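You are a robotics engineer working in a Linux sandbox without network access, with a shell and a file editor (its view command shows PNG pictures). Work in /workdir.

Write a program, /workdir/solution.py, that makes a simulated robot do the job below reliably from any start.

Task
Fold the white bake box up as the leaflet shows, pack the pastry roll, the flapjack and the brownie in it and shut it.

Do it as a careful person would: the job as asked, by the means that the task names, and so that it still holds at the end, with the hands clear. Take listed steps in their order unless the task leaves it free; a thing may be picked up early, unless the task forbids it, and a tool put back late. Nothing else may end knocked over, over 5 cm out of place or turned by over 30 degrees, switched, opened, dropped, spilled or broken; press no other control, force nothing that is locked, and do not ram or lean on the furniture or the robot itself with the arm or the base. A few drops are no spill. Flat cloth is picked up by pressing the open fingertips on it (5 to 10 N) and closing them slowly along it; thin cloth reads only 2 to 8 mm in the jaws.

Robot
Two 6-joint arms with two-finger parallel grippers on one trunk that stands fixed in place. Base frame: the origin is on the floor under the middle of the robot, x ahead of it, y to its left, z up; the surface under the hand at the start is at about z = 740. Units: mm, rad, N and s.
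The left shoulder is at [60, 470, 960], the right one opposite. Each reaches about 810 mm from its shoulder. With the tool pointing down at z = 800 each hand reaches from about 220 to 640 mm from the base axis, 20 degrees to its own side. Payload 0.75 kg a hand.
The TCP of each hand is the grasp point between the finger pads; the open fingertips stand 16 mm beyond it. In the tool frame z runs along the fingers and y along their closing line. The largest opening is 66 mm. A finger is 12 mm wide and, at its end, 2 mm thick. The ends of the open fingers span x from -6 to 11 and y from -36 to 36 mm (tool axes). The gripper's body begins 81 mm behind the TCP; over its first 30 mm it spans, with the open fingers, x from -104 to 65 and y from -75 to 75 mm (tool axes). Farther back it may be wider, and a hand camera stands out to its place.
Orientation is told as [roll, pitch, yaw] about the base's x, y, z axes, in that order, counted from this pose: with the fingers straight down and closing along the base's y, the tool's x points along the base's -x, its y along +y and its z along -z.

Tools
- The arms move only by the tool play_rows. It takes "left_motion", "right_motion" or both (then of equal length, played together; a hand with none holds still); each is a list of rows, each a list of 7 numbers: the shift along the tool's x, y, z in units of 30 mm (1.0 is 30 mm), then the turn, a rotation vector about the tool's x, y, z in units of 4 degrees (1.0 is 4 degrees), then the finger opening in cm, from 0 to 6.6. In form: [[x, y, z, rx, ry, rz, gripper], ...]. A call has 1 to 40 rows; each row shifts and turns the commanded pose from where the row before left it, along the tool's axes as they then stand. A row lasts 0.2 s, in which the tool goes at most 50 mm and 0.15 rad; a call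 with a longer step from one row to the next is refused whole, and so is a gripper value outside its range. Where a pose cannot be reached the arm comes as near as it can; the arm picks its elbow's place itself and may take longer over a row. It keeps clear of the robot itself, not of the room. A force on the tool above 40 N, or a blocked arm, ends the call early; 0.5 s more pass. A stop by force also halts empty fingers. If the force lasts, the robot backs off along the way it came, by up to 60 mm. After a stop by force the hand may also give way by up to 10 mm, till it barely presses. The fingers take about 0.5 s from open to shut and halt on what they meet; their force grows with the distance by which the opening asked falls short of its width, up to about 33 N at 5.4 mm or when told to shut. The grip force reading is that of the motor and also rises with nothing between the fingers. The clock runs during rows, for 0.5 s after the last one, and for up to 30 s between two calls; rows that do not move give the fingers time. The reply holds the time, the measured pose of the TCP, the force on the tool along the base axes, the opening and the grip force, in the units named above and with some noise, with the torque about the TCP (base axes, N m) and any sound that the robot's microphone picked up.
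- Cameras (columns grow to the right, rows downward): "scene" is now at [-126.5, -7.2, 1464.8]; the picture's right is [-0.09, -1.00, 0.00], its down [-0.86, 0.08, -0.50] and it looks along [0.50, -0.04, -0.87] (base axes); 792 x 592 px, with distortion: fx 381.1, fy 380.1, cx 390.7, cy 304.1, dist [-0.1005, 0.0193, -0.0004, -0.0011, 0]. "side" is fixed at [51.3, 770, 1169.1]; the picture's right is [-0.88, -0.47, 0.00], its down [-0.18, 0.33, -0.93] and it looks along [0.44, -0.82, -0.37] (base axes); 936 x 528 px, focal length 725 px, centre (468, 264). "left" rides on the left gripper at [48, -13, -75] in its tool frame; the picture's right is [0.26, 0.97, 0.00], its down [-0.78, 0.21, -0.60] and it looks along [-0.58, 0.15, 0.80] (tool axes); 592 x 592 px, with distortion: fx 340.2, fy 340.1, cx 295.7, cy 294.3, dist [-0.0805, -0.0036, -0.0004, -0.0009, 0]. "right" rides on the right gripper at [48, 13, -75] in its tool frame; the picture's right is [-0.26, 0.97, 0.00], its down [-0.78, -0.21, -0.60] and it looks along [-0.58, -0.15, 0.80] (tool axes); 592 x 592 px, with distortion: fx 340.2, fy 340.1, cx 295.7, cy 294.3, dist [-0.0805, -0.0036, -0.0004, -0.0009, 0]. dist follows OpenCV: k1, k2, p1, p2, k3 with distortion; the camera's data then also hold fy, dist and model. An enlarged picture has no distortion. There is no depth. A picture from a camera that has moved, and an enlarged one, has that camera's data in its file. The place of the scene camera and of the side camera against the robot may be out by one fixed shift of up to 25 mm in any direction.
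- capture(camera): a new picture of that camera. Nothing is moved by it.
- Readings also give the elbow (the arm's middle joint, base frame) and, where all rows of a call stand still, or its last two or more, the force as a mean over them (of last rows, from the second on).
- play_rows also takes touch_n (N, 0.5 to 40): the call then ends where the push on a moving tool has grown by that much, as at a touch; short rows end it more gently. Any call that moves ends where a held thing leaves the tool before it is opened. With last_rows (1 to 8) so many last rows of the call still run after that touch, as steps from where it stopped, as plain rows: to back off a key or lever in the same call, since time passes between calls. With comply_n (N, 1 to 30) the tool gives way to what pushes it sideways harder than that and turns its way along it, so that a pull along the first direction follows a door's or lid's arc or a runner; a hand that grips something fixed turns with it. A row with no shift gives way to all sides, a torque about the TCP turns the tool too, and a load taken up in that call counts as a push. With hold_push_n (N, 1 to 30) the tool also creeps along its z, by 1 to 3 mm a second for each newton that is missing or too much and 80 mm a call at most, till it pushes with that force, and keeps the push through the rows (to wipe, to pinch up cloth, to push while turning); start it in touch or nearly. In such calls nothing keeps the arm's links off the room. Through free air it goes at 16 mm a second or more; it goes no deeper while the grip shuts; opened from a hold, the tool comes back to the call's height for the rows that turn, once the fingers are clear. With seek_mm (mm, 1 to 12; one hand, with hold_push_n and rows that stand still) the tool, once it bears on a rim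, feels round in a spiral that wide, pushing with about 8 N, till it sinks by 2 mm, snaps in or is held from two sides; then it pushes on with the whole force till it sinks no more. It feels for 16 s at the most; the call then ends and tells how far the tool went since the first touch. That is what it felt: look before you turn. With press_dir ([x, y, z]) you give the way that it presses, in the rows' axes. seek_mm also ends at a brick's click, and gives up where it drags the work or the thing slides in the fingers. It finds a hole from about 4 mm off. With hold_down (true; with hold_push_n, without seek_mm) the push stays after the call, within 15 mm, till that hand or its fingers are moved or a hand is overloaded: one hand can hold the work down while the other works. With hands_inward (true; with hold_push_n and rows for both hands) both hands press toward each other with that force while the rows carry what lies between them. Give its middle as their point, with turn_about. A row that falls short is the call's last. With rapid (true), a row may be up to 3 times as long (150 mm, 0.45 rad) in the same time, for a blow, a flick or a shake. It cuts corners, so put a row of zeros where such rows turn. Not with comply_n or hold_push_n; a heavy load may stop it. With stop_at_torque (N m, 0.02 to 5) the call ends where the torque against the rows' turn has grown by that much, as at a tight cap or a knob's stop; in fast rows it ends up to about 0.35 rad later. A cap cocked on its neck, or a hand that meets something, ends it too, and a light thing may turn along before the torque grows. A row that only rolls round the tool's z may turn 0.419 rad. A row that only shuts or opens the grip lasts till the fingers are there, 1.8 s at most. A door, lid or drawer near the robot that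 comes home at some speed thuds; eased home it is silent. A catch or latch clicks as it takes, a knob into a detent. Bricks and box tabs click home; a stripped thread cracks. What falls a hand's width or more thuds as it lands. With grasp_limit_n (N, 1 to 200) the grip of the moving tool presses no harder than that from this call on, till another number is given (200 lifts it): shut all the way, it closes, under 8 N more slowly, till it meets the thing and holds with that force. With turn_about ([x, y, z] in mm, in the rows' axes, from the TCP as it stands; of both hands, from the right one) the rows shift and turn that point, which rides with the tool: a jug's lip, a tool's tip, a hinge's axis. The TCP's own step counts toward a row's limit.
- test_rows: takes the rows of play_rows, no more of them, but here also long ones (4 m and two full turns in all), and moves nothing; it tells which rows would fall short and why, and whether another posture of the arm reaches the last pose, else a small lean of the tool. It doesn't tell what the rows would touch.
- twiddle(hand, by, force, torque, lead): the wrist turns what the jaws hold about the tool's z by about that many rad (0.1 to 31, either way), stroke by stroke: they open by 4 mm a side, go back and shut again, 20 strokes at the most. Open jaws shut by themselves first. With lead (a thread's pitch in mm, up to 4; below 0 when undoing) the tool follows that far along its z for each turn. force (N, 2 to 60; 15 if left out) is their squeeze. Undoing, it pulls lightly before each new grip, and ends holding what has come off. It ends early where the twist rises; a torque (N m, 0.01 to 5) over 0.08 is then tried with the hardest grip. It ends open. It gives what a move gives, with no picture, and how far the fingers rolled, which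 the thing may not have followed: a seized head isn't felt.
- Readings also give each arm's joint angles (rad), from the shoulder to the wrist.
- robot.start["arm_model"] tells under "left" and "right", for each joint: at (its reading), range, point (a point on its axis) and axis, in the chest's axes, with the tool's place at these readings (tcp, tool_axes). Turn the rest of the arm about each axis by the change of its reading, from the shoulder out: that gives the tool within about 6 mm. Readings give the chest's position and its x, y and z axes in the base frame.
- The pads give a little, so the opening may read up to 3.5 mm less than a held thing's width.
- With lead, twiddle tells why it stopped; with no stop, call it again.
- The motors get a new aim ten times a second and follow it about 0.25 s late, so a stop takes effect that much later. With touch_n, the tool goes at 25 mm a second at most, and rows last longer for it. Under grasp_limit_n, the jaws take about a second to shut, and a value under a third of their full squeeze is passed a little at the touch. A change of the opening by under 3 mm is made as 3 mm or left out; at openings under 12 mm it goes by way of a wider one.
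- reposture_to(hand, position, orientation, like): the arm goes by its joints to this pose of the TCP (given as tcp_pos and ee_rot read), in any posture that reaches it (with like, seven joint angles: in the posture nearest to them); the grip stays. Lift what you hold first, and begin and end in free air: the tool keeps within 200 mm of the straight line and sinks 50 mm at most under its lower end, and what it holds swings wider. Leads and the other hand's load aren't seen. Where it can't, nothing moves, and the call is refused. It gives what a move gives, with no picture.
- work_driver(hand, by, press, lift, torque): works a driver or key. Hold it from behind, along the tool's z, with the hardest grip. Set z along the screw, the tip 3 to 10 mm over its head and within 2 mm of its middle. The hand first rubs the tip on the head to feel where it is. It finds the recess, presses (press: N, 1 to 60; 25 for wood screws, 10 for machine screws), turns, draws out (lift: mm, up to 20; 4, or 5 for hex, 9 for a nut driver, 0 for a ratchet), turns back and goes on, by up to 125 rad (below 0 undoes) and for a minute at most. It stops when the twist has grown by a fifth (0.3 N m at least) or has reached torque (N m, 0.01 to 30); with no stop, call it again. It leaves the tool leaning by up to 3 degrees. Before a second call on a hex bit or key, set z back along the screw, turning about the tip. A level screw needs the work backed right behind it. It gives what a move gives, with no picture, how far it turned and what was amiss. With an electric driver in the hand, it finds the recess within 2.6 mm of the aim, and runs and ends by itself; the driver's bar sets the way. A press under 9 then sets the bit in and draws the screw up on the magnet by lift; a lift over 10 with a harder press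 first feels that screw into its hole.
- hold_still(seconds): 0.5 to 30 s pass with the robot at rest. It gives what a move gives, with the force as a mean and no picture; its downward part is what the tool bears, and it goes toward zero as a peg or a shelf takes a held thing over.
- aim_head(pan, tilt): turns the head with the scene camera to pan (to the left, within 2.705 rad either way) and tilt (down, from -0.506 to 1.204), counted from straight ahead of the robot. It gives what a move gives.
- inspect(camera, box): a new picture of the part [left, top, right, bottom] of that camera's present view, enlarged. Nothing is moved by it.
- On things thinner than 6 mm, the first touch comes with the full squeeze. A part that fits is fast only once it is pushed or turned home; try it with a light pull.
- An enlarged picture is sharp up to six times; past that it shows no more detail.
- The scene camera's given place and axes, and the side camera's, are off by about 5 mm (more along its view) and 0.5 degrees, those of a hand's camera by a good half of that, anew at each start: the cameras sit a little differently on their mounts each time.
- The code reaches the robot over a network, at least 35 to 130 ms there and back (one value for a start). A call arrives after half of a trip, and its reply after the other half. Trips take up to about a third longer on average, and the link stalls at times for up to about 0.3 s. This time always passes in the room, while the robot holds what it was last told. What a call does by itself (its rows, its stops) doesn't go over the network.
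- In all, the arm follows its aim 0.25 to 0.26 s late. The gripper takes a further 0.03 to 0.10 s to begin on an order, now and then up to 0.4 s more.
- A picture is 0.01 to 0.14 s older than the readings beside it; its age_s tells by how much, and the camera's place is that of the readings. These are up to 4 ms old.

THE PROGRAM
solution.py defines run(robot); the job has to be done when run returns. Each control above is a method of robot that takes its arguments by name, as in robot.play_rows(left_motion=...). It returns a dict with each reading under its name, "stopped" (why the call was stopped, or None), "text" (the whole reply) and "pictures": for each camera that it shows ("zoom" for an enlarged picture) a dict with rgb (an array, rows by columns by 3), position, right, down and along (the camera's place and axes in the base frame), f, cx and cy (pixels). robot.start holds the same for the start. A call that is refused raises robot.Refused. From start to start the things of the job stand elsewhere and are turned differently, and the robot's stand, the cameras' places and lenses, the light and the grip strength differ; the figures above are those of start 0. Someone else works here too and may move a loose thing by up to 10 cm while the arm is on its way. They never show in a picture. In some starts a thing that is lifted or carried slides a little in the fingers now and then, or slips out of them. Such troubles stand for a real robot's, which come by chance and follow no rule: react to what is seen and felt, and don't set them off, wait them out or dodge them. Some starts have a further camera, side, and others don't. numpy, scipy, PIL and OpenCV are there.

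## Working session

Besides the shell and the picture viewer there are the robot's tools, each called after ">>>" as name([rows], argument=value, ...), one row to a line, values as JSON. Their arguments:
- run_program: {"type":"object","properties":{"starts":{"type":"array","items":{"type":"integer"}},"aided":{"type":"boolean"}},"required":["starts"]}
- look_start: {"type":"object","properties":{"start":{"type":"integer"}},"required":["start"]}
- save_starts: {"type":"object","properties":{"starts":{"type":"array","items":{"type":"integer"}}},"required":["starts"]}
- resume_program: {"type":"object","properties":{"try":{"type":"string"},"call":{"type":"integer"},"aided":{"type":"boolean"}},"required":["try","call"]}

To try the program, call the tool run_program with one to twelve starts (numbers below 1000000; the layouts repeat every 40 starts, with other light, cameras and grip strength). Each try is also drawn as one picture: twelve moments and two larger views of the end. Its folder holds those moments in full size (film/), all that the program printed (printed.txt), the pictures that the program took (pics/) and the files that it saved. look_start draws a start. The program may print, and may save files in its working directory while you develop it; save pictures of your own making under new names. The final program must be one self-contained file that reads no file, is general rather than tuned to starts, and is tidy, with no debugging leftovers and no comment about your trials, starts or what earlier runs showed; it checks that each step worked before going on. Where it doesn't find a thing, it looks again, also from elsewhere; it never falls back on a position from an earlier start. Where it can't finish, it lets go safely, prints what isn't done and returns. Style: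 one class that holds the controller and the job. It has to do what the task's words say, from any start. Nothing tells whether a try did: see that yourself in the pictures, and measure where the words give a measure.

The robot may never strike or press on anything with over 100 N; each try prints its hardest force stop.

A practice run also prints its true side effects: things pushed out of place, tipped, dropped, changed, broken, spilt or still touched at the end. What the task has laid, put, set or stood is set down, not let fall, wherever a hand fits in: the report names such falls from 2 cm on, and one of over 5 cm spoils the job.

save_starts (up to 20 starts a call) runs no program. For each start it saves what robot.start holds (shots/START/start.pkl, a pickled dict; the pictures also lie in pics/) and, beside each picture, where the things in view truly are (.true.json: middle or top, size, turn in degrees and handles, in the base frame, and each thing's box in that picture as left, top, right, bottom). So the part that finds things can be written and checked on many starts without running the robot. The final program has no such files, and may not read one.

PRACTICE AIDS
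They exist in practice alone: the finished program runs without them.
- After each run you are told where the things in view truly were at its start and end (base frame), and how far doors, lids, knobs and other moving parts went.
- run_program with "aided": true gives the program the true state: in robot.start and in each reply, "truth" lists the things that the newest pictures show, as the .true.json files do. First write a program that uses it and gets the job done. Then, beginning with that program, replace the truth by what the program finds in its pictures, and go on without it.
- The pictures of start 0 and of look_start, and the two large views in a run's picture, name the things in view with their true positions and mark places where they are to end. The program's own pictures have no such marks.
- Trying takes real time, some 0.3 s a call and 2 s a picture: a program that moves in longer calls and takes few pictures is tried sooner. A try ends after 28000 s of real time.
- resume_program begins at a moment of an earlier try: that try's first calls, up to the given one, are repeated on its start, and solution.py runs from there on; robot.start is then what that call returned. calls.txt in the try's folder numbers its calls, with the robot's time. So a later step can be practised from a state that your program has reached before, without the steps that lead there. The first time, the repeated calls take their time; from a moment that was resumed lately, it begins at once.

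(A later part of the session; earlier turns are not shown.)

```bash
cd /workdir; cat dev/core.py
```

```text
import re
import numpy as np, cv2
from scipy.optimize import least_squares
from scipy.spatial.transform import Rotation as Rot

HANDS = ('left', 'right')
SIDE = {'left': -1, 'right': 1}
SHOULDER = {'left': np.array([60., 470, 960]), 'right': np.array([60., -470, 960])}
UPPER, CRANK, FORE, HAND = np.hypot(300, 60), np.arctan2(60, 300), 300., 200.
Q_MIN = np.array([-3.05, -1.81, 0.04, -3.05, -1.83, -3.05])
Q_MAX = np.array([3.05, 1.22, 3.10, 3.05, 2.19, 3.05])
STIFF = np.array([200., 130, 160, 60, 100, 40])
DOWN = np.diag([-1., 1, -1])
FLANGE = np.array([[0, 0, 1.], [0, 1, 0], [-1, 0, 0]])
TIP = np.array([3.8, 0, 16.3])
TABLE = 740.
CARD = 3.
EX, EY, EZ = np.eye(3)

HALF_OUTLINE = [(0, 180), (33, 180), (34, 183), (66, 183), (67, 180), (85.5, 180), (88.6, 126), (92.4, 126),
                (94.6, 129.5), (130.5, 129.5), (140, 110.5), (140, 72), (142, 72), (142, -72), (140, -72),
                (140, -110.5), (130.5, -129.5), (94.6, -129.5), (91.4, -125), (87, -125), (87, -132), (97, -134),
                (110, -146), (122, -163), (129.5, -179), (129.5, -239.5), (87, -255), (87, -263.5), (82, -263.5),
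                (70.5, -305.5), (0, -305.5)]
OUTLINE = np.array(HALF_OUTLINE + [(-x, y) for x, y in HALF_OUTLINE[::-1]], float)


def turn(axis, angle):
    x, y, z = np.asarray(axis, float) / np.linalg.norm(axis)
    k = np.array([[0, -z, y], [z, 0, -x], [-y, x, 0]])
    return np.eye(3) + np.sin(angle) * k + (1 - np.cos(angle)) * k @ k


def rx(a):
    c, s = np.cos(a), np.sin(a)
    return np.array([[1, 0, 0], [0, c, -s], [0, s, c]])


def ry(a):
    c, s = np.cos(a), np.sin(a)
    return np.array([[c, 0, s], [0, 1, 0], [-s, 0, c]])


def rz(a):
    c, s = np.cos(a), np.sin(a)
    return np.array([[c, -s, 0], [s, c, 0], [0, 0, 1]])


def rotvec(m):
    return Rot.from_matrix(m).as_rotvec()


def rotmat(v):
    return Rot.from_rotvec(v).as_matrix()


def unit(v):
    v = np.asarray(v, float)
    return v / (np.linalg.norm(v, axis=-1, keepdims=True) + 1e-12)


def chain(hand, q):
    s, base = SIDE[hand], SHOULDER[hand]
    heading = rz(s * q[0])
    elbow = base + heading @ ry(q[1] + CRANK)[:, 2] * UPPER
    fore = heading @ ry(q[1] + q[2] - np.pi / 2)
    wrist = elbow + fore[:, 0] * FORE
    rolled = fore @ rx(s * q[3])
    bent = rolled @ ry(q[4])
    tool = bent @ rx(s * q[5]) @ FLANGE
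    points = np.array([base, base, elbow, wrist, wrist, wrist])
    axes = np.array([s * EZ, heading[:, 1], heading[:, 1], s * fore[:, 0], rolled[:, 1], s * bent[:, 0]])
    return wrist + tool[:, 2] * HAND, tool, points, axes


def fk(hand, q):
    return chain(hand, q)[:2]


def ik(hand, p, tool, near=None):
    s = SIDE[hand]
    w = p - tool[:, 2] * HAND - SHOULDER[hand]
    heading, r, d = np.arctan2(w[1], w[0]), np.hypot(w[0], w[1]), np.linalg.norm(w)
    if not 60 < d < UPPER + FORE - 0.3:
        return None
    a = np.arctan2(r, w[2]) - np.arccos((UPPER ** 2 + d * d - FORE ** 2) / (2 * UPPER * d))
    f = np.arctan2(UPPER * np.cos(a) - w[2], r - UPPER * np.sin(a))
    m = (rz(heading) @ ry(f)).T @ tool @ FLANGE.T
    q = np.array([s * heading, a - CRANK, f - a + CRANK + np.pi / 2, s * np.arctan2(m[1, 0], -m[2, 0]),
                  np.arccos(np.clip(m[0, 0], -1, 1)), s * np.arctan2(m[0, 1], m[0, 2])])
    flipped = q * [1, 1, 1, 1, -1, 1] + [0, 0, 0, np.pi, 0, np.pi]
    if near is None:
        return q if abs(q[3]) < 2.4 else (flipped + np.pi) % (2 * np.pi) - np.pi
    return min((near + (x - near + np.pi) % (2 * np.pi) - np.pi for x in (q, flipped)),
               key=lambda x: np.abs(x - near).sum())


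def gravity(hand, q):
    _, tool, points, axes = chain(hand, q)
    base, elbow, wrist = points[0], points[2], points[3]
    torque = np.zeros(6)
    for mass, centre, last in ((0.8, base + 0.6 * (elbow - base), 2), (0.9, elbow + 0.6 * (wrist - elbow), 3),
                               (0.65, wrist + tool @ [-10, 0, 85], 6)):
        arm = (centre - points[:last]) / 1000
        torque[:last] += 9.81 * mass * (axes[:last, 1] * arm[:, 0] - axes[:last, 0] * arm[:, 1])
    return torque


def project(pic, points, pos, axes):
    d = (points - pos) @ axes
    z = np.maximum(d[..., 2], 1.)
    x, y = d[..., 0] / z, d[..., 1] / z
    if 'dist' in pic:
        k1, k2, p1, p2, k3 = pic['dist']
        r = np.minimum(x * x + y * y, 2.5)
        s = 1 + k1 * r + k2 * r * r + k3 * r ** 3
        x, y = x * s + 2 * p1 * x * y + p2 * (r + 2 * x * x), y * s + p1 * (r + 2 * y * y) + 2 * p2 * x * y
    return np.stack([pic['cx'] + pic['f'] * x, pic['cy'] + pic.get('fy', pic['f']) * y], -1)


def told_pose(pic):
    return np.array(pic['position'], float), np.stack([pic['right'], pic['down'], pic['along']], 1).astype(float)


def sample(image, uv):
    uv = uv.astype(np.float32)
    return cv2.remap(image, uv[..., 0], uv[..., 1], cv2.INTER_LINEAR, borderMode=cv2.BORDER_REPLICATE)


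def mount(hand):
    s = SIDE[hand]
    axes = np.array([[-0.2568 * s, -0.7752, -0.5772], [0.9665, -0.206 * s, -0.1534 * s], [0, -0.5973, 0.802]])
    return np.array([47.85, 12.3 * s, -74.6]), Rot.from_matrix(axes).as_matrix()


def image_normals(pic, cam, points, tangents, outward):
    uv = project(pic, points, *cam)
    normal = unit((project(pic, points + 0.1 * tangents, *cam) - uv)[:, ::-1] * [1, -1])
    normal *= np.where(((project(pic, points + 0.1 * outward, *cam) - uv) * normal).sum(1) < 0, -1, 1)[:, None]
    return uv, normal


def peak(score, steps):
    rows = np.arange(len(score))
    k = np.clip(score.argmax(1), 1, score.shape[1] - 2)
    a, b, c = score[rows, k - 1], score[rows, k], score[rows, k + 1]
    shift = np.clip(0.5 * (a - c) / np.minimum(a - 2 * b + c, -1e-6), -0.5, 0.5)
    return steps[k] + shift * (steps[1] - steps[0]), b


def outline_samples(step=6):
    points, tangents = [], []
    for a, b in zip(OUTLINE[:-1], OUTLINE[1:]):
        length = np.linalg.norm(b - a)
        if length > 12:
            for s in np.linspace(4, length - 4, max(1, int((length - 6) / step)) + 1):
                points.append([*(a + (b - a) * s / length), CARD])
                tangents.append([*((b - a) / length), 0])
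    return np.array(points), np.array(tangents), np.cross(EZ, tangents)


def finger_samples(opening):
    points, tangents, outward = [], [], []
    for s in (1, -1):
        h = s * opening / 2
        for a, b, out, n in (([-1.07, h, 16.36], [8.61, h, 16.36], EZ, 6),
                             ([-1.07, h, 16.36], [-15.07, h + s * 3.76, -23.64], -EX, 12),
                             ([8.61, h + s * 2.66, 16.36], [13.81, h + s * 12.88, -8.64], [0, s, 0.4], 10)):
            along = np.subtract(b, a)
            margin = 1.5 / np.linalg.norm(along)
            for u in np.linspace(margin, 1 - margin, n):
                points.append(a + u * along)
                tangents.append(unit(along))
                outward.append(out)
    return np.array(points), np.array(tangents), np.array(outward, float)


class Core:
    def __init__(self, robot):
        self.robot = robot
        self.last = robot.start
        self.calls = 0
        self.offset = {h: np.zeros(6) for h in HANDS}
        self.cam_error = {h: np.zeros(6) for h in (*HANDS, 'scene')}
        self.slide = {h: np.zeros(6) for h in HANDS}
        self.bias = {h: np.zeros((2, 6)) for h in HANDS}
        self.load = {h: np.zeros(3) for h in HANDS}
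        self.grip = {h: 66. for h in HANDS}
        self.sent = {h: self.read_q(h) for h in HANDS}
        self.goal = {h: self.read_q(h) for h in HANDS}
        self.box = None

    def call(self, name, **args):
        reply = getattr(self.robot, name)(**args)
        self.last = {**self.last, **reply}
        self.calls += 1
        return reply

    # ---- arms
    def read_q(self, hand):
        coarse = np.delete(np.array(self.last[hand + '_joint angles'], float), 2)
        tool = Rot.from_euler('xyz', self.last[hand + '_ee_rot']).as_matrix() @ DOWN
        fine = ik(hand, np.array(self.last[hand + '_tcp_pos'], float), tool, coarse)
        return coarse if fine is None or np.abs(fine - coarse).max() > 0.006 else (fine + coarse) / 2

    def tip_pose(self, hand, q):
        p, tool = fk(hand, q + self.offset[hand])
        return p + tool @ TIP, tool

    def pose(self, hand):
        return self.tip_pose(hand, self.read_q(hand))

    def aim(self, hand):
        return self.tip_pose(hand, self.goal[hand])

    def solve(self, hand, tip, tool, near=None):
        q = ik(hand, tip - tool @ TIP, tool, None if near is None else near + self.offset[hand])
        if q is None:
            return None
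        q = q - self.offset[hand]
        return q if (q > Q_MIN + 0.01).all() and (q < Q_MAX - 0.01).all() else None

    def drive(self, hand, q, slide, load):
        """Joint command under which the arm comes to q, sliding as told and pushing with the given force."""
        g = gravity(hand, q)
        sag = np.array([0, 3.0, 4.0, 15, 0, 0]) * g
        friction = np.array([3.5, 17 + 0.7 * abs(g[1]), 10, 3.5, 4.5, 4.5])
        learnt = (self.bias[hand][0] * (1 - slide) + self.bias[hand][1] * (1 + slide)) / 2
        p, tool, points, axes = chain(hand, q)
        push = np.cross(axes, p + tool @ TIP - points) @ load / 1000 / STIFF
        return np.clip(q + (slide * friction - sag) / 1000 + learnt + push, Q_MIN, Q_MAX)

    def rows(self, hand, step):
        """The rows that take the commanded pose on to a step (joint angles, opening, push)."""
        q, grip, load = step
        self.slide[hand] = np.clip(self.slide[hand] + (q - self.goal[hand]) / 0.002, -1, 1)
        command = self.drive(hand, q, self.slide[hand], load)
        (p0, t0), (p1, t1) = fk(hand, self.sent[hand]), fk(hand, command)
        twist = rotvec(t0.T @ t1)
        count = int(max(np.linalg.norm(p1 - p0) / 48, np.linalg.norm(twist) / 0.145)) + 1
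        self.goal[hand], self.sent[hand], self.grip[hand], self.load[hand] = q, command, grip, load
        return [[*map(float, (t0 @ rotmat(twist * k / count)).T @ (p1 - p0) / count / 30),
                 *map(float, np.degrees(twist) / count / 4), float(np.clip(grip / 10, 0, 6.6))] for k in range(count)]

    def play(self, hand, steps, **options):
        """Play the steps; False if the arm was stopped by force."""
        while steps:
            rows, owners = [], []
            for index, step in enumerate(steps):
                rows += self.rows(hand, step)
                owners += [index] * (len(rows) - len(owners))
                if len(rows) > 36:
                    break
            stopped = self.call('play_rows', **{hand + '_motion': rows}, **options)['stopped']
            done = owners[-1] + 1
            if stopped:
                print('STOPPED', stopped[:90])
                self.resync(hand)
                if 'left the tool' not in stopped:
                    return False
                row = re.search(r'row (\d+)', stopped)
                done = max(1, owners[min(int(row.group(1)), len(owners)) - 1]) if row else done
            steps = steps[done:]
        return True

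    def resync(self, hand):
        q = self.read_q(hand)
        p, tool = fk(hand, q)
        self.call('reposture_to', hand=hand, position=[float(x) for x in p],
                  orientation=[float(x) for x in Rot.from_matrix(tool @ DOWN).as_euler('xyz')])
        self.sent[hand], self.goal[hand] = q, self.read_q(hand)
        self.slide[hand], self.load[hand] = np.zeros(6), np.zeros(3)

    def plan(self, hand, *points, speed=100, spin=0.45):
        """Steps along straight lines through (tip, tool, grip, load) waypoints; None keeps the last value."""
        q, grip, load = self.goal[hand], self.grip[hand], self.load[hand]
        tip, tool = self.aim(hand)
        steps = []
        for point in points:
            new = [old if x is None else x for x, old in zip((*point, None, None, None), (tip, tool, grip, load))]
            twist = rotvec(new[1] @ tool.T)
            count = int(np.ceil(max(np.linalg.norm(new[0] - tip) / speed, np.linalg.norm(twist) / spin,
                                    np.linalg.norm(new[3] - load) / 15, 0.1) / 0.2))
            for u in np.arange(1, count + 1) / count:
                q = self.solve(hand, tip + u * (new[0] - tip), rotmat(u * twist) @ tool, q)
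                if q is None:
                    raise RuntimeError(f'the {hand} hand cannot reach {np.round(new[0])}')
                steps.append((q, grip + u * (new[2] - grip), load + u * (new[3] - load)))
            tip, tool, grip, load = new
        return steps

    def move(self, hand, *points, speed=100, spin=0.45, **options):
        return self.play(hand, self.plan(hand, *points, speed=speed, spin=spin), **options)

    def swing(self, hand, tip, tool, grip=None):
        """Move by the joints, in free air."""
        start, end = self.goal[hand], self.solve(hand, tip, tool)
        if end is None:
            raise RuntimeError(f'the {hand} hand cannot reach {np.round(tip)}')
        change = np.abs(end - start)
        count = int(max(change @ [700, 650, 500, 200, 220, 0] / 26, change.sum() / 0.1, 1)) + 1
        grip = self.grip[hand] if grip is None else grip
        self.play(hand, [(start + (end - start) * u, grip, np.zeros(3)) for u in np.arange(1, count + 1) / count])

    def settle(self, hand, tolerance=1.2, tries=3):
        """In free air: take out what friction and sag have left between the aim and the readings."""
        for _ in range(tries):
            error = self.goal[hand] - self.read_q(hand)
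            wrong = np.abs(error) * [550, 500, 350, 200, 220, 60] > tolerance
            if not wrong.any():
                return
            slide = self.slide[hand]
            for j in np.flatnonzero(wrong):
                if abs(slide[j]) > 0.9:
                    way = int(slide[j] > 0)
                    self.bias[hand][way, j] = np.clip(self.bias[hand][way, j] + 0.5 * error[j], -0.012, 0.012)
                slide[j] = np.sign(error[j])
            self.play(hand, [(self.goal[hand], self.grip[hand], self.load[hand])] * 2)

    # ---- cameras
    def picture(self, camera, box=None):
        if box is None:
            pic = dict(self.call('capture', camera=camera)['pictures'][camera])
        else:
            pic = dict(self.call('inspect', camera=camera, box=[int(x) for x in box])['pictures']['zoom'])
        pic['camera'] = camera
        if camera in HANDS:
            pos, axes = told_pose(pic)
            at, turned = mount(camera)
            tool = Rot.from_matrix(axes @ turned.T).as_matrix()
            pic['q'] = ik(camera, pos - tool @ at, tool, self.read_q(camera))
            pic['opening'] = self.last[camera + '_opening']
        return pic

    def cam_pose(self, pic, offset=None, error=None):
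        camera = pic['camera']
        error = self.cam_error[camera] if error is None else error
        if camera == 'scene':
            pos, axes = told_pose(pic)
            return pos + error[:3], rotmat(error[3:]) @ axes
        p, tool = fk(camera, pic['q'] + (self.offset[camera] if offset is None else offset))
        at, turned = mount(camera)
        return p + tool @ (at + error[:3]), tool @ rotmat(error[3:]) @ turned

    def world(self, points, box=None):
        x, y, yaw = self.box if box is None else box
        return np.asarray(points, float) @ rz(yaw).T + [x, y, TABLE]

    def outline_edges(self, pic, cam, reach):
        """Where the flat blank's outline lies in a picture: (points of the blank, pixels, normals)."""
        if 'smooth' not in pic:
            pic['smooth'] = cv2.GaussianBlur(pic['rgb'].astype(np.float32), (0, 0), 0.8)
        points, tangents, outward = outline_samples()
        spin = rz(self.box[2]).T
        uv, normal = image_normals(pic, cam, self.world(points), tangents @ spin, outward @ spin)
        steps = np.arange(-reach - 6, reach + 6.01, 0.5)
        rgb = sample(pic['smooth'], uv[:, None] + normal[:, None] * steps[:, None])
        blue, tint = rgb[..., 2], (rgb[..., 0] - rgb[..., 2]) / (rgb[..., 0] + rgb[..., 2] + 10)
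        score = (blue[:, 10:-14] - blue[:, 14:-10]) * (tint[:, 24:] - tint[:, 6:-18] > 0.1)
        shift, strength = peak(score, steps[12:-12])
        found = uv + normal * shift[:, None]
        height, width = pic['rgb'].shape[:2]
        good = (strength > 8) & (found > 4).all(1) & (found < [width - 5, height - 5]).all(1)
        good &= (self.world(points) - cam[0]) @ cam[1][:, 2] > 30
        return points[good], found[good], normal[good]

    def lock_outline(self, pic, cam, reaches=(40, 25, 12, 6, 3)):
        """Free fit of a camera's pose to the flat blank; gives the edge points that agree."""
        for reach in reaches:
            points, found, normal = self.outline_edges(pic, cam, reach)
            if len(points) < 25:
                return None
            places = self.world(points)
            centre = places.mean(0)

            def moved(x):
                spin = rotmat(x[3:] / 200)
                return centre + spin @ (cam[0] - centre) + x[:3], spin @ cam[1]

            fit = least_squares(lambda x: np.r_[((project(pic, places, *moved(x)) - found) * normal).sum(1),
                                                x * 0.01 * reach], np.zeros(6), loss='cauchy', f_scale=reach / 6)
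            cam = moved(fit.x)
        good = np.abs(fit.fun[:-6]) < 0.8
        if good.sum() < 40 or good.mean() < 0.7:
            return None
        return dict(pic=pic, points=points[good], found=found[good], normal=normal[good], cam=cam)

    def lock_fingers(self, hand, pics):
        """Edge points of the open fingers in the hand's camera."""
        grey = np.max([cv2.GaussianBlur(p['rgb'].astype(np.float32).mean(2), (0, 0), 0.7) for p in pics], 0)
        dark = np.percentile(grey, 10)
        grey = np.minimum(grey, 2 * dark + 60)
        points, tangents, outward = finger_samples(pics[0]['opening'])
        at, turned = mount(hand)
        pic, error = pics[0], np.zeros(3)
        for reach in (30, 18, 8, 4, 3):
            uv, normal = image_normals(pic, (at + error, turned), points, tangents, outward)
            steps = np.arange(-reach - 1, reach + 1.01, 0.25)
            line = sample(grey, uv[:, None] + normal[:, None] * steps[:, None])
            shift, strength = peak(line[:, 8:] - line[:, :-8], steps[4:-4])
            found, good = uv + normal * shift[:, None], strength > 12
            fit = least_squares(lambda x: np.r_[((project(pic, points, at + x, turned) - found) * normal).sum(1) * good,
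                                                x * 0.03 * reach], error, loss='cauchy', f_scale=reach / 6)
            error = fit.x
        good &= np.abs(fit.fun[:-3]) < 1.2
        return dict(pic=pic, points=points[good], found=found[good], normal=normal[good])

    def adjust(self, views, fingers):
        """Joint offsets, camera mounts and the blank's place that explain all views together."""
        def misfit(view, places, cam):
            return ((project(view['pic'], places, *cam) - view['found']) * view['normal']).sum(1)

        def split(x):
            return ({'left': x[0:6], 'right': x[6:12]}, {'left': x[12:18], 'right': x[18:24], 'scene': x[24:30]},
                    x[30:33])

        spread = np.r_[[0.015, 0.015, 0.015, 0.05, 0.03, 0.05] * 2, ([3.] * 3 + [0.004] * 3) * 2,
                       [15.] * 3, [0.01] * 3, 100, 100, 1]
        start = np.r_[self.offset['left'], self.offset['right'], self.cam_error['left'], self.cam_error['right'],
                      self.cam_error['scene'], self.box]
        prior = np.r_[np.zeros(30), self.box]

        def residuals(y):
            offset, error, box = split(y * spread + prior)
            out = []
            for view in views:
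                camera = view['pic']['camera']
                cam = self.cam_pose(view['pic'], offset.get(camera), error[camera])
                out.append(misfit(view, self.world(view['points'], box), cam) / 2)
            for hand, view in fingers.items():
                at, turned = mount(hand)
                out.append(misfit(view, view['points'], (at + error[hand][:3], rotmat(error[hand][3:]) @ turned)))
            return np.concatenate(out + [y])

        fit = least_squares(residuals, (start - prior) / spread, loss='soft_l1', f_scale=1.5, max_nfev=25)
        self.offset, self.cam_error, self.box = split(fit.x * spread + prior)
        ends = np.cumsum([len(v['points']) for v in views])
        return [2 * np.sqrt(np.mean(r ** 2)) for r in np.split(fit.fun, ends)[:-1]]
```

```bash
cd /workdir; cat dev/model.py; cat dev/lab.py
```

```text
from core import *


def mirrored(half):
    return half + [(-x, y) for x, y in half[::-1]]


# The blank, lying flat, in its own frame (origin in the middle of the base, +y to the front wall).
# name: (parent, a point of its hinge, direction from the hinge to the free end, outline)
PANELS = {
    'base': (None, (0, 0), (0, 1), mirrored([(91.5, 74), (91.5, -74)])),
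    'front': ('base', (0, 74), (0, 1), mirrored([(92.4, 125.2), (92.4, 74)])),
    'top': ('front', (0, 125.2), (0, 1), mirrored([(88.6, 131.9), (88.6, 125.2)])),
    'inner': ('top', (0, 131.9), (0, 1), mirrored([(85.5, 180), (88.4, 131.9)])),
    'back': ('base', (0, -74), (0, -1), mirrored([(91.4, -74), (91.4, -125)])),
    'lid': ('back', (0, -125), (0, -1), mirrored([(87, -125), (87, -263.2)])),
    'flap': ('lid', (0, -263.2), (0, -1), mirrored([(82, -263.2), (70.5, -305.5)])),
}
for _s, _side in ((1, 'left'), (-1, 'right')):
    for _name, _parent, _at, _way, _shape in (
            ('side', 'base', (91.5, 0), (1, 0), [(91.5, 72), (142, 72), (142, -72), (91.5, -72)]),
            ('front ear', _side + ' side', (118, 70.7), (0, 1),
             [(94.6, 70.7), (94.6, 129.5), (130.5, 129.5), (140, 110.5), (140, 70.7)]),
            ('back ear', _side + ' side', (118, -70.7), (0, -1),
             [(140, -70.7), (140, -110.5), (130.5, -129.5), (94.6, -129.5), (94.6, -70.7)]),
            ('wing', 'lid', (86.8, -193), (1, 0),
             [(86.8, -132), (97, -134), (110, -146), (122, -163), (129.5, -179), (129.5, -239.5), (86.8, -255)])):
        PANELS[f'{_side} {_name}'] = (_parent, (_s * _at[0], _at[1]), (_s * _way[0], _way[1]),
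                                      [(_s * x, y) for x, y in _shape][::_s])
NAMES = list(PANELS)
INDEX = {name: i for i, name in enumerate(NAMES)}


def edge_table(step=5):
    """Points along the panels' edges: place, tangent, panel, and whether the edge is cut rather than creased."""
    rows = []
    loops = [(name, shape) for name, (_, _, _, shape) in PANELS.items()]
    loops += [('base', [(x - 18, 65.5), (x + 18, 65.5), (x + 18, 70.2), (x - 18, 70.2)]) for x in (-50, 50)]
    for number, (name, shape) in enumerate(loops):
        slot = number >= len(PANELS)
        creases = [] if slot else [p for n, p in PANELS.items() if name in (n, p[0]) and p[0]]
        for a, b in zip(np.array(shape, float), np.roll(shape, -1, 0)):
            length = np.linalg.norm(b - a)
            for u in np.linspace(3, length - 3, int(length / step)) / length if length > 10 else ():
                p = a + u * (b - a)
                cut = all(abs((p - at) @ np.array(way)) > 1.5 for _, at, way, _ in creases)
                if name == 'inner' and p[1] > 179 and 30 < abs(p[0]) < 70:
                    p = p + [0, 3] if 36 < abs(p[0]) < 64 else None
                if p is not None:
                    rows.append([*p, 0, *((b - a) / length), 0, INDEX[name], cut, slot])
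    rows = np.array(rows)
    return rows[:, :3], rows[:, 3:6], rows[:, 6].astype(int), rows[:, 7] > 0, rows[:, 8] > 0


EDGE_AT, EDGE_ALONG, EDGE_PANEL, EDGE_CUT, EDGE_SLOT = edge_table()


def frames(box, angles):
    """Rotation and shift of each panel's middle plane, from the flat blank's frame to the base frame."""
    spins, shifts = [rz(box[2])], [np.array([box[0], box[1], TABLE + CARD / 2])]
    for (parent, at, way, _), angle in list(zip(PANELS.values(), angles))[1:]:
        a, at, k = np.radians(angle), np.array([*at, 0.]), INDEX[parent]
        fold = rx(a * way[1]) if way[1] else ry(-a * way[0])
        spins.append(spins[k] @ fold)
        shifts.append(shifts[k] + spins[k] @ (at - fold @ at))
    return np.array(spins), np.array(shifts)


def first_hit(spins, shifts, eye, points, skip):
    """For rays from the eye through the points: how far along (1 at the point) they first meet a panel."""
    nearest = np.full(len(points), np.inf)
    for k, (_, _, _, shape) in enumerate(PANELS.values()):
        start, rays = (eye - shifts[k]) @ spins[k], (points - eye) @ spins[k]
        t = -start[2] / (rays[:, 2] + 1e-9)
        hit, inside = start[:2] + t[:, None] * rays[:, :2], (t > 0) & (skip != k)
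        for a, b in zip(np.array(shape, float), np.roll(shape, -1, 0)):
            inside &= (hit - a) @ unit([a[1] - b[1], b[0] - a[0]]) < 1
        nearest[inside] = np.minimum(nearest, t)[inside]
    return nearest


def edge_points(spins, shifts, which, face):
    k = EDGE_PANEL[which]
    return np.einsum('nij,nj->ni', spins[k], EDGE_AT[which] + face[:, None] * EZ * CARD / 2) + shifts[k]


def visible_edges(pic, cam, spins, shifts):
    """Edge points at which a white face is seen to end: numbers, faces, pixels and outward picture normals."""
    every, k = np.arange(len(EDGE_AT)), EDGE_PANEL
    normal = spins[k, :, 2]
    face = np.sign(((cam[0] - shifts[k]) * normal).sum(1))
    points = edge_points(spins, shifts, every, face)
    along = np.einsum('nij,nj->ni', spins[k], EDGE_ALONG)
    outward, sight = np.cross(normal, along), cam[0] - points
    distance = np.linalg.norm(sight, axis=1)
    uv, across = image_normals(pic, cam, points, along, outward)
    rim = ((project(pic, points - face[:, None] * normal * CARD, *cam) - uv) * across).sum(1)
    breadth = ((uv - project(pic, points - 8 * outward, *cam)) * across).sum(1)
    beyond = first_hit(spins, shifts, cam[0], points + 3.5 * outward - face[:, None] * normal * CARD / 2, k)
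    good = (EDGE_CUT & (rim > 1.2)) | np.isinf(beyond) | EDGE_SLOT
    good &= (first_hit(spins, shifts, cam[0], points, k) > 1 - 1 / distance) & (breadth > 2)
    good &= (-sight @ cam[1][:, 2] > 0.55 * distance) & (uv > 5).all(1)
    good &= (uv < np.array(pic['rgb'].shape[1::-1]) - 6).all(1)
    return every[good], face[good], uv[good], across[good]


def prepare(pic):
    """Adds to a picture how white each pixel is, and where dark bodies (arms, fingers) hide the view."""
    if 'white' not in pic:
        rgb = cv2.GaussianBlur(pic['rgb'].astype(np.float32), (0, 0), 0.7)
        level = np.percentile(rgb[..., 2], 98)
        dark = cv2.morphologyEx((rgb[..., 0] < 0.36 * level).astype(np.uint8), cv2.MORPH_OPEN, np.ones((9, 9)))
        pic['white'] = (rgb[..., 2] - 0.6 * rgb[..., 0]) / level
        pic['clear'] = 1 - cv2.dilate(dark, np.ones((9, 9))).astype(np.float32)
    return pic


def edge_profile(pic, uv, across, reach):
    """How much like the end of a white face the picture looks along the normals: (offsets, scores in 0..1)."""
    steps = np.arange(-reach - 1.5, reach + 1.51, 0.5)
    line = uv[:, None] + across[:, None] * steps[:, None]
    white = sample(pic['white'], line)
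    return steps[3:-3], (white[:, :-6] - white[:, 6:]) * sample(pic['clear'], line)[:, 3:-3] / 0.3


def fit_box(views, state, spread, rounds=7):
    """Fits (x, y, yaw, hinge angles) to pictures, given as (picture, camera pose).

    Gives the state, its covariance and, for each panel, the edge points looked for and those that agree."""
    free = np.flatnonzero(spread > 0)
    slack = np.tile([0, 0, 1.0, 0.004, 0.004, 0], len(views))
    scale = np.r_[spread[free], slack]
    y, cover = np.zeros(len(scale)), np.eye(len(scale))

    def unpack(y):
        s = state.copy()
        s[free] += (y * scale)[:len(free)]
        cams = []
        for (_, (eye, axes)), nudge in zip(views, (y * scale)[len(free):].reshape(-1, 6)):
            spot = eye + axes[:, 2] * (TABLE - eye[2]) / min(axes[2, 2], -0.5)
            spin = turn(nudge[3:] + 1e-12, np.linalg.norm(nudge[3:]))
            cams.append((spot + spin @ (eye - spot) + nudge[:3], spin @ axes))
        return s, frames(s[:3], np.r_[0, s[3:]]), cams

    for count in range(rounds):
        _, placed, cams = unpack(y)
        seen = [visible_edges(prepare(pic), cam, *placed) for (pic, _), cam in zip(views, cams)]

        def offsets(y):
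            _, placed, cams = unpack(y)
            return np.concatenate([((project(pic, edge_points(*placed, which, face), *cam) - uv) * across).sum(1)
                                   for (pic, _), cam, (which, face, uv, across) in zip(views, cams, seen)])

        which = np.concatenate([s[0] for s in seen])
        if len(which) < 10:
            return state, np.diag(spread ** 2), np.zeros(len(NAMES)), np.zeros(len(NAMES))
        slope = np.stack([offsets(y + 1e-3 * e) if k else np.zeros(len(which))
                          for e, k in zip(np.eye(len(y)), scale)], 1) / 1e-3
        doubt = np.sqrt(np.einsum('ni,ij,nj->n', slope, cover, slope) + 1.5)
        reach = int(min(2.5 * doubt.max(), 70)) + 2
        steps = np.arange(-reach, reach + 0.01, 0.5)
        score = np.vstack([edge_profile(pic, uv, across, reach)[1] for (pic, _), (_, _, uv, across)
                           in zip(views, seen) if len(uv)])
        crest = (score >= np.roll(score, 1, 1)) & (score >= np.roll(score, -1, 1))
        best = (np.clip(score, 0, 0.6) * crest * np.exp(-0.25 * (steps / doubt[:, None]) ** 2)).argmax(1)
        found, strength = peak(np.where(np.abs(np.arange(len(steps)) - best[:, None]) < 2, score, -1), steps)
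        trust = np.clip(strength / 0.3 - 0.5, 0, 1) * (np.abs(found) < 2.5 * doubt + 1)
        move = np.zeros(len(y))
        for width in (1, 0.5, 0.25, 0.25):
            noise = np.hypot(width * doubt, 0.8)
            weight = trust / (1 + ((found - slope @ move) / noise) ** 2) ** 2 / (noise ** 2 * 6)
            know = slope.T @ (slope * weight[:, None]) + np.eye(len(y))
            move = np.linalg.solve(know, slope.T @ (weight * found) - y)
        y = y + move
        cover = np.linalg.inv(know) + cover * 0.3
    agree = (trust > 0.5) & (np.abs(found - slope @ move) < 2)
    clear = np.concatenate([sample(pic['clear'], s[2][None])[0] for (pic, _), s in zip(views, seen) if len(s[2])]) > 0.5
    error = np.zeros(len(state))
    error[free] = (np.sqrt(np.diag(np.linalg.inv(know))) * scale)[:len(free)]
    counts = [np.bincount(EDGE_PANEL[which][m], minlength=len(NAMES)) for m in (clear, agree & clear)]
    return unpack(y)[0], error, *counts


def edge_score(pic, cam, state, panels=None):
    """How well the picture bears out a state: agreeing edge points less a share of the missing ones."""
    which, _, uv, across = visible_edges(prepare(pic), cam, *frames(state[:3], np.r_[0, state[3:]]))
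    keep = np.ones(len(which), bool) if panels is None else np.isin(EDGE_PANEL[which], panels)
    if not keep.any():
        return 0.
    score = np.clip(edge_profile(pic, uv[keep], across[keep], 2.5)[1].max(1) / 0.5, 0, 1)
    return float(((score - 0.4) * sample(pic['clear'], uv[keep][None])[0]).sum())


def find_box(pic, cam, state, yaws, cell=4.):
    """Coarse search for the box's outline, as seen against the table: candidates for (x, y, yaw), best first."""
    xs, ys = np.arange(-100, 900, cell), np.arange(-1000, 700, cell)
    grid = np.stack([*np.meshgrid(xs, ys, indexing='ij'), np.full((len(xs), len(ys)), TABLE)], -1)
    uv = project(pic, grid, *cam)
    rgb = sample(cv2.GaussianBlur(pic['rgb'].astype(np.float32), (0, 0), 1), uv)
    known = (uv > 0).all(-1) & (uv < pic['rgb'].shape[1::-1]).all(-1) & (sample(prepare(pic)['clear'], uv) > 0.5)
    known &= (grid - cam[0]) @ cam[1][:, 2] > 0.55 * np.linalg.norm(grid - cam[0], axis=-1)
    tint = np.log((rgb[..., 0] + 5) / (rgb[..., 2] + 5))
    near = known & (np.abs(grid[..., 0] - 420) < 200) & (np.abs(grid[..., 1] + 200) < 450)
    card, wood = np.percentile(tint[near], [8, 70])
    evidence = (np.clip((card + wood - 2 * tint) / (wood - card) * 2, -1, 1) * known).astype(np.float32)
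    half, found = int(360 / cell), []
    evidence = np.pad(evidence, half)
    for yaw in yaws:
        spins, shifts = frames([state[0], state[1], yaw], np.r_[0, state[3:]])
        shadow = np.zeros((2 * half + 1, 2 * half + 1), np.uint8)
        for spin, shift, (_, _, _, shape) in zip(spins, shifts, PANELS.values()):
            rays = np.c_[shape, np.zeros(len(shape))] @ spin.T + shift - cam[0]
            flat = (cam[0] + rays * (TABLE - cam[0][2]) / rays[:, 2:])[:, :2] - state[:2]
            cv2.fillPoly(shadow, [np.round((flat[:, ::-1] / cell + half) * 8).astype(np.int32)], 1, shift=3)
        pattern = (1.3 * shadow - cv2.dilate(shadow, np.ones((9, 9))) * (1 - shadow.astype(float))
                   - cv2.erode(shadow, np.ones((9, 9)))).astype(np.float32)
        match = cv2.matchTemplate(evidence, pattern, cv2.TM_CCORR)
        i, j = np.unravel_index(match.argmax(), match.shape)
        found.append((match[i, j], np.array([xs[i], ys[j], yaw])))
    return [place for _, place in sorted(found, key=lambda f: -f[0])]


def draw(pic, cam, state, k=1):
    im = np.ascontiguousarray((255 * np.clip(pic['rgb'] / np.percentile(pic['rgb'], 99.5), 0, 1) ** 0.8).astype(np.uint8))
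    im = cv2.resize(im, None, fx=k, fy=k)
    which, _, uv, across = visible_edges(prepare(pic), cam, *frames(state[:3], np.r_[0, state[3:]]))
    if len(uv):
        sc = edge_profile(pic, uv, across, 2)[1].max(1); cl = sample(pic['clear'], uv[None])[0]
        for p, s, c in zip(uv, sc, cl):
            cv2.circle(im, tuple(np.round(((p + .5) * k - .5) * 4).astype(int)), 5, (0, 0, 255) if c < .5 else (0, 200, 0) if s > .3 else (255, 0, 0), -1, shift=2)
    return im
import pickle, os
from core import *
np.set_printoptions(precision=1,suppress=True,linewidth=200)
D=np.radians
SHORT={'right side':'R','left side':'L','front wall':'F','wall top':'T','inner wall':'I','back wall':'B','lid':'Lid','lid flap':'Flap','right lid wing':'RW','left lid wing':'LW','right front ear':'RF','left front ear':'LF','right back ear':'RB','left back ear':'LB'}
class LabMixin:
    def truth(self):
        return {t['name']:t for t in self.last.get('truth',[])}
    def true_box(self):
        T=self.truth(); b=T['white bake box']; c=np.array(b['centre'][:2]); 
        ref={'right side':(-91.5,0),'left side':(91.5,0),'front wall':(0,74),'back wall':(0,-74)}
        A=[(0,0)];B=[c]
        for k,v in ref.items():
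            if 'white bake box '+k in T: A.append(v);B.append(T['white bake box '+k]['pivot'][:2])
        A=np.array(A,float);B=np.array(B,float); a=A-A.mean(0); bb=B-B.mean(0)
        yaw=np.arctan2((a[:,0]*bb[:,1]-a[:,1]*bb[:,0]).sum(),(a*bb).sum()) if len(A)>1 else D(b['yaw']-180)
        y2=D(b['yaw']); y2=yaw+(y2-yaw+np.pi/2)%np.pi-np.pi/2
        return np.array([*(B.mean(0)-rz(yaw)[:2,:2]@A.mean(0)),(yaw+y2)/2])
    def say(self,tag,*hands):
        T=self.truth(); s=f'[{self.calls}] {tag}:'
        b=T.get('white bake box')
        if b: s+=f" box {[int(x) for x in b['centre']]} {b['yaw']:.0f} t{b['tilt']}"
        s+=' '+' '.join(f"{v}{T['white bake box '+k]['now']:.0f}" for k,v in SHORT.items() if 'white bake box '+k in T and abs(T['white bake box '+k]['now'])>0.6)
        for h in hands:
            p,R=self.pose(h); a,_=self.aim(h); B=rz(self.box[2])
            s+=f" | {h[0]} tip {B.T@(p-self.world([0,0,0]))} e {B.T@(p-a)} w{self.last[h+'_opening']:.0f} g{self.last[h+'_finger_force']:.0f}"
        for l in self.last.get('text','').split('\n'):
            if 'sound' in l or 'heard' in l or 'micro' in l: s+=' '+l
        print(s)
    def save(self,name):
        d={k:v for k,v in self.__dict__.items() if k not in("robot","last") and not callable(v)}
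        pickle.dump(d,open(name+'.pkl','wb')); print('saved',name,'at call',self.calls)
    def restore(self,path):
        self.__dict__.update(pickle.load(open(path,'rb')))
    def snap(self,camera='scene',centre=(0,0,20),size=170):
        if not hasattr(self,'full'): self.full={}
        if camera not in self.full:
            p=self.picture(camera); self.full[camera]={k:v for k,v in p.items() if k!='rgb'}
        p=self.full[camera]; pos,ax=told_pose(p); c=self.world(centre); u=project(p,c,pos,ax); r=size*p['f']/np.linalg.norm(c-pos)
        W,H=(792,592) if camera=='scene' else (936,528); a=H/W
        return self.picture(camera,[max(0,u[0]-r),max(0,u[1]-r*a),min(W,u[0]+r),min(H,u[1]+r*a)])
    def tool(self,yaw,lean=0,toward=0):
        """box-frame tool: yaw of closing line from box y; hand leans by lean toward azimuth 'toward' (deg)"""
        return rz(self.box[2])@turn([-np.sin(D(toward)),np.cos(D(toward)),0],D(lean))@rz(D(yaw))@DOWN
    def park(self,h):
        self.swing(h,np.array([330.,-SIDE[h]*470,930]),DOWN)
    def calibrate(self,hands=HANDS):
        self.box=self.true_box(); views=[];fingers={}
        for h in HANDS: self.resync(h)
        for h in HANDS: self.park(h)
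        c=self.world([0,-60,0]); self.call('aim_head',pan=float(np.arctan2(c[1],c[0]+110)),tilt=0.9)
        pic=self.snap(centre=(0,-60,0),size=300); v=self.lock_outline(pic,self.cam_pose(pic)); views.append(v)
        for h in hands:
            s=SIDE[h]; pics=[]; az=np.degrees(np.arctan2(*(SHOULDER[h]-c)[1::-1])-self.box[2])
            for (x,y,z),yaw,lean,to in [((-60,-40,190),0,0,0),((-70,-40,130),0,30,az+40),((-30,-60,140),90*s,25,az),((-40,30,120),45*s,35,az-50),((-20,0,150),-60*s,30,az),((-60,20,100),20*s,20,az+90),((-60,0,110),-20*s,40,az+10)]:
                tip=self.world([x,y+(70 if h=='left' else 0),z]); R=self.tool(yaw,lean,to)
                if self.solve(h,tip,R) is None: print('skip',h,x,y,z); continue
                self.swing(h,tip,R); e0=self.pose(h)[0]-self.aim(h)[0]; self.settle(h); pic=self.picture(h); pics.append(pic)
                v=self.lock_outline(pic,self.cam_pose(pic)); print(h,e0,self.pose(h)[0]-self.aim(h)[0],self.calls,v and len(v['points']))
                if v: views.append(v)
            fingers[h]=self.lock_fingers(h,pics); self.park(h)
        print('rms',np.round(self.adjust(views,fingers),2).tolist(),[len(f['points']) for f in fingers.values()])
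        for h in hands: print(h,'off',np.degrees(self.offset[h]),'cam',self.cam_error[h][:3],np.degrees(self.cam_error[h][3:]),'bias',(self.bias[h]*1000).round().tolist())
        print('scene',self.cam_error['scene'][:3],np.degrees(self.cam_error['scene'][3:]),'box',self.box*[1,1,57.3],'true',self.true_box()*[1,1,57.3])
    def play(self,h,steps,**o):
        ok=super().play(h,steps,**o)
        LOG.append(dict(h=h,sent=self.sent[h].copy(),goal=self.goal[h].copy(),slide=self.slide[h].copy(),q=self.read_q(h),load=self.load[h].copy(),n=len(steps),call=self.calls,F=self.last[h+'_contact_force']))
        return ok
    def mark(self,name,h='right'):
        self.move(h,(None,)); self.save(name); pickle.dump(LOG,open('log.pkl','wb'))
LOG=[]
class Lab(LabMixin,Core): pass
```

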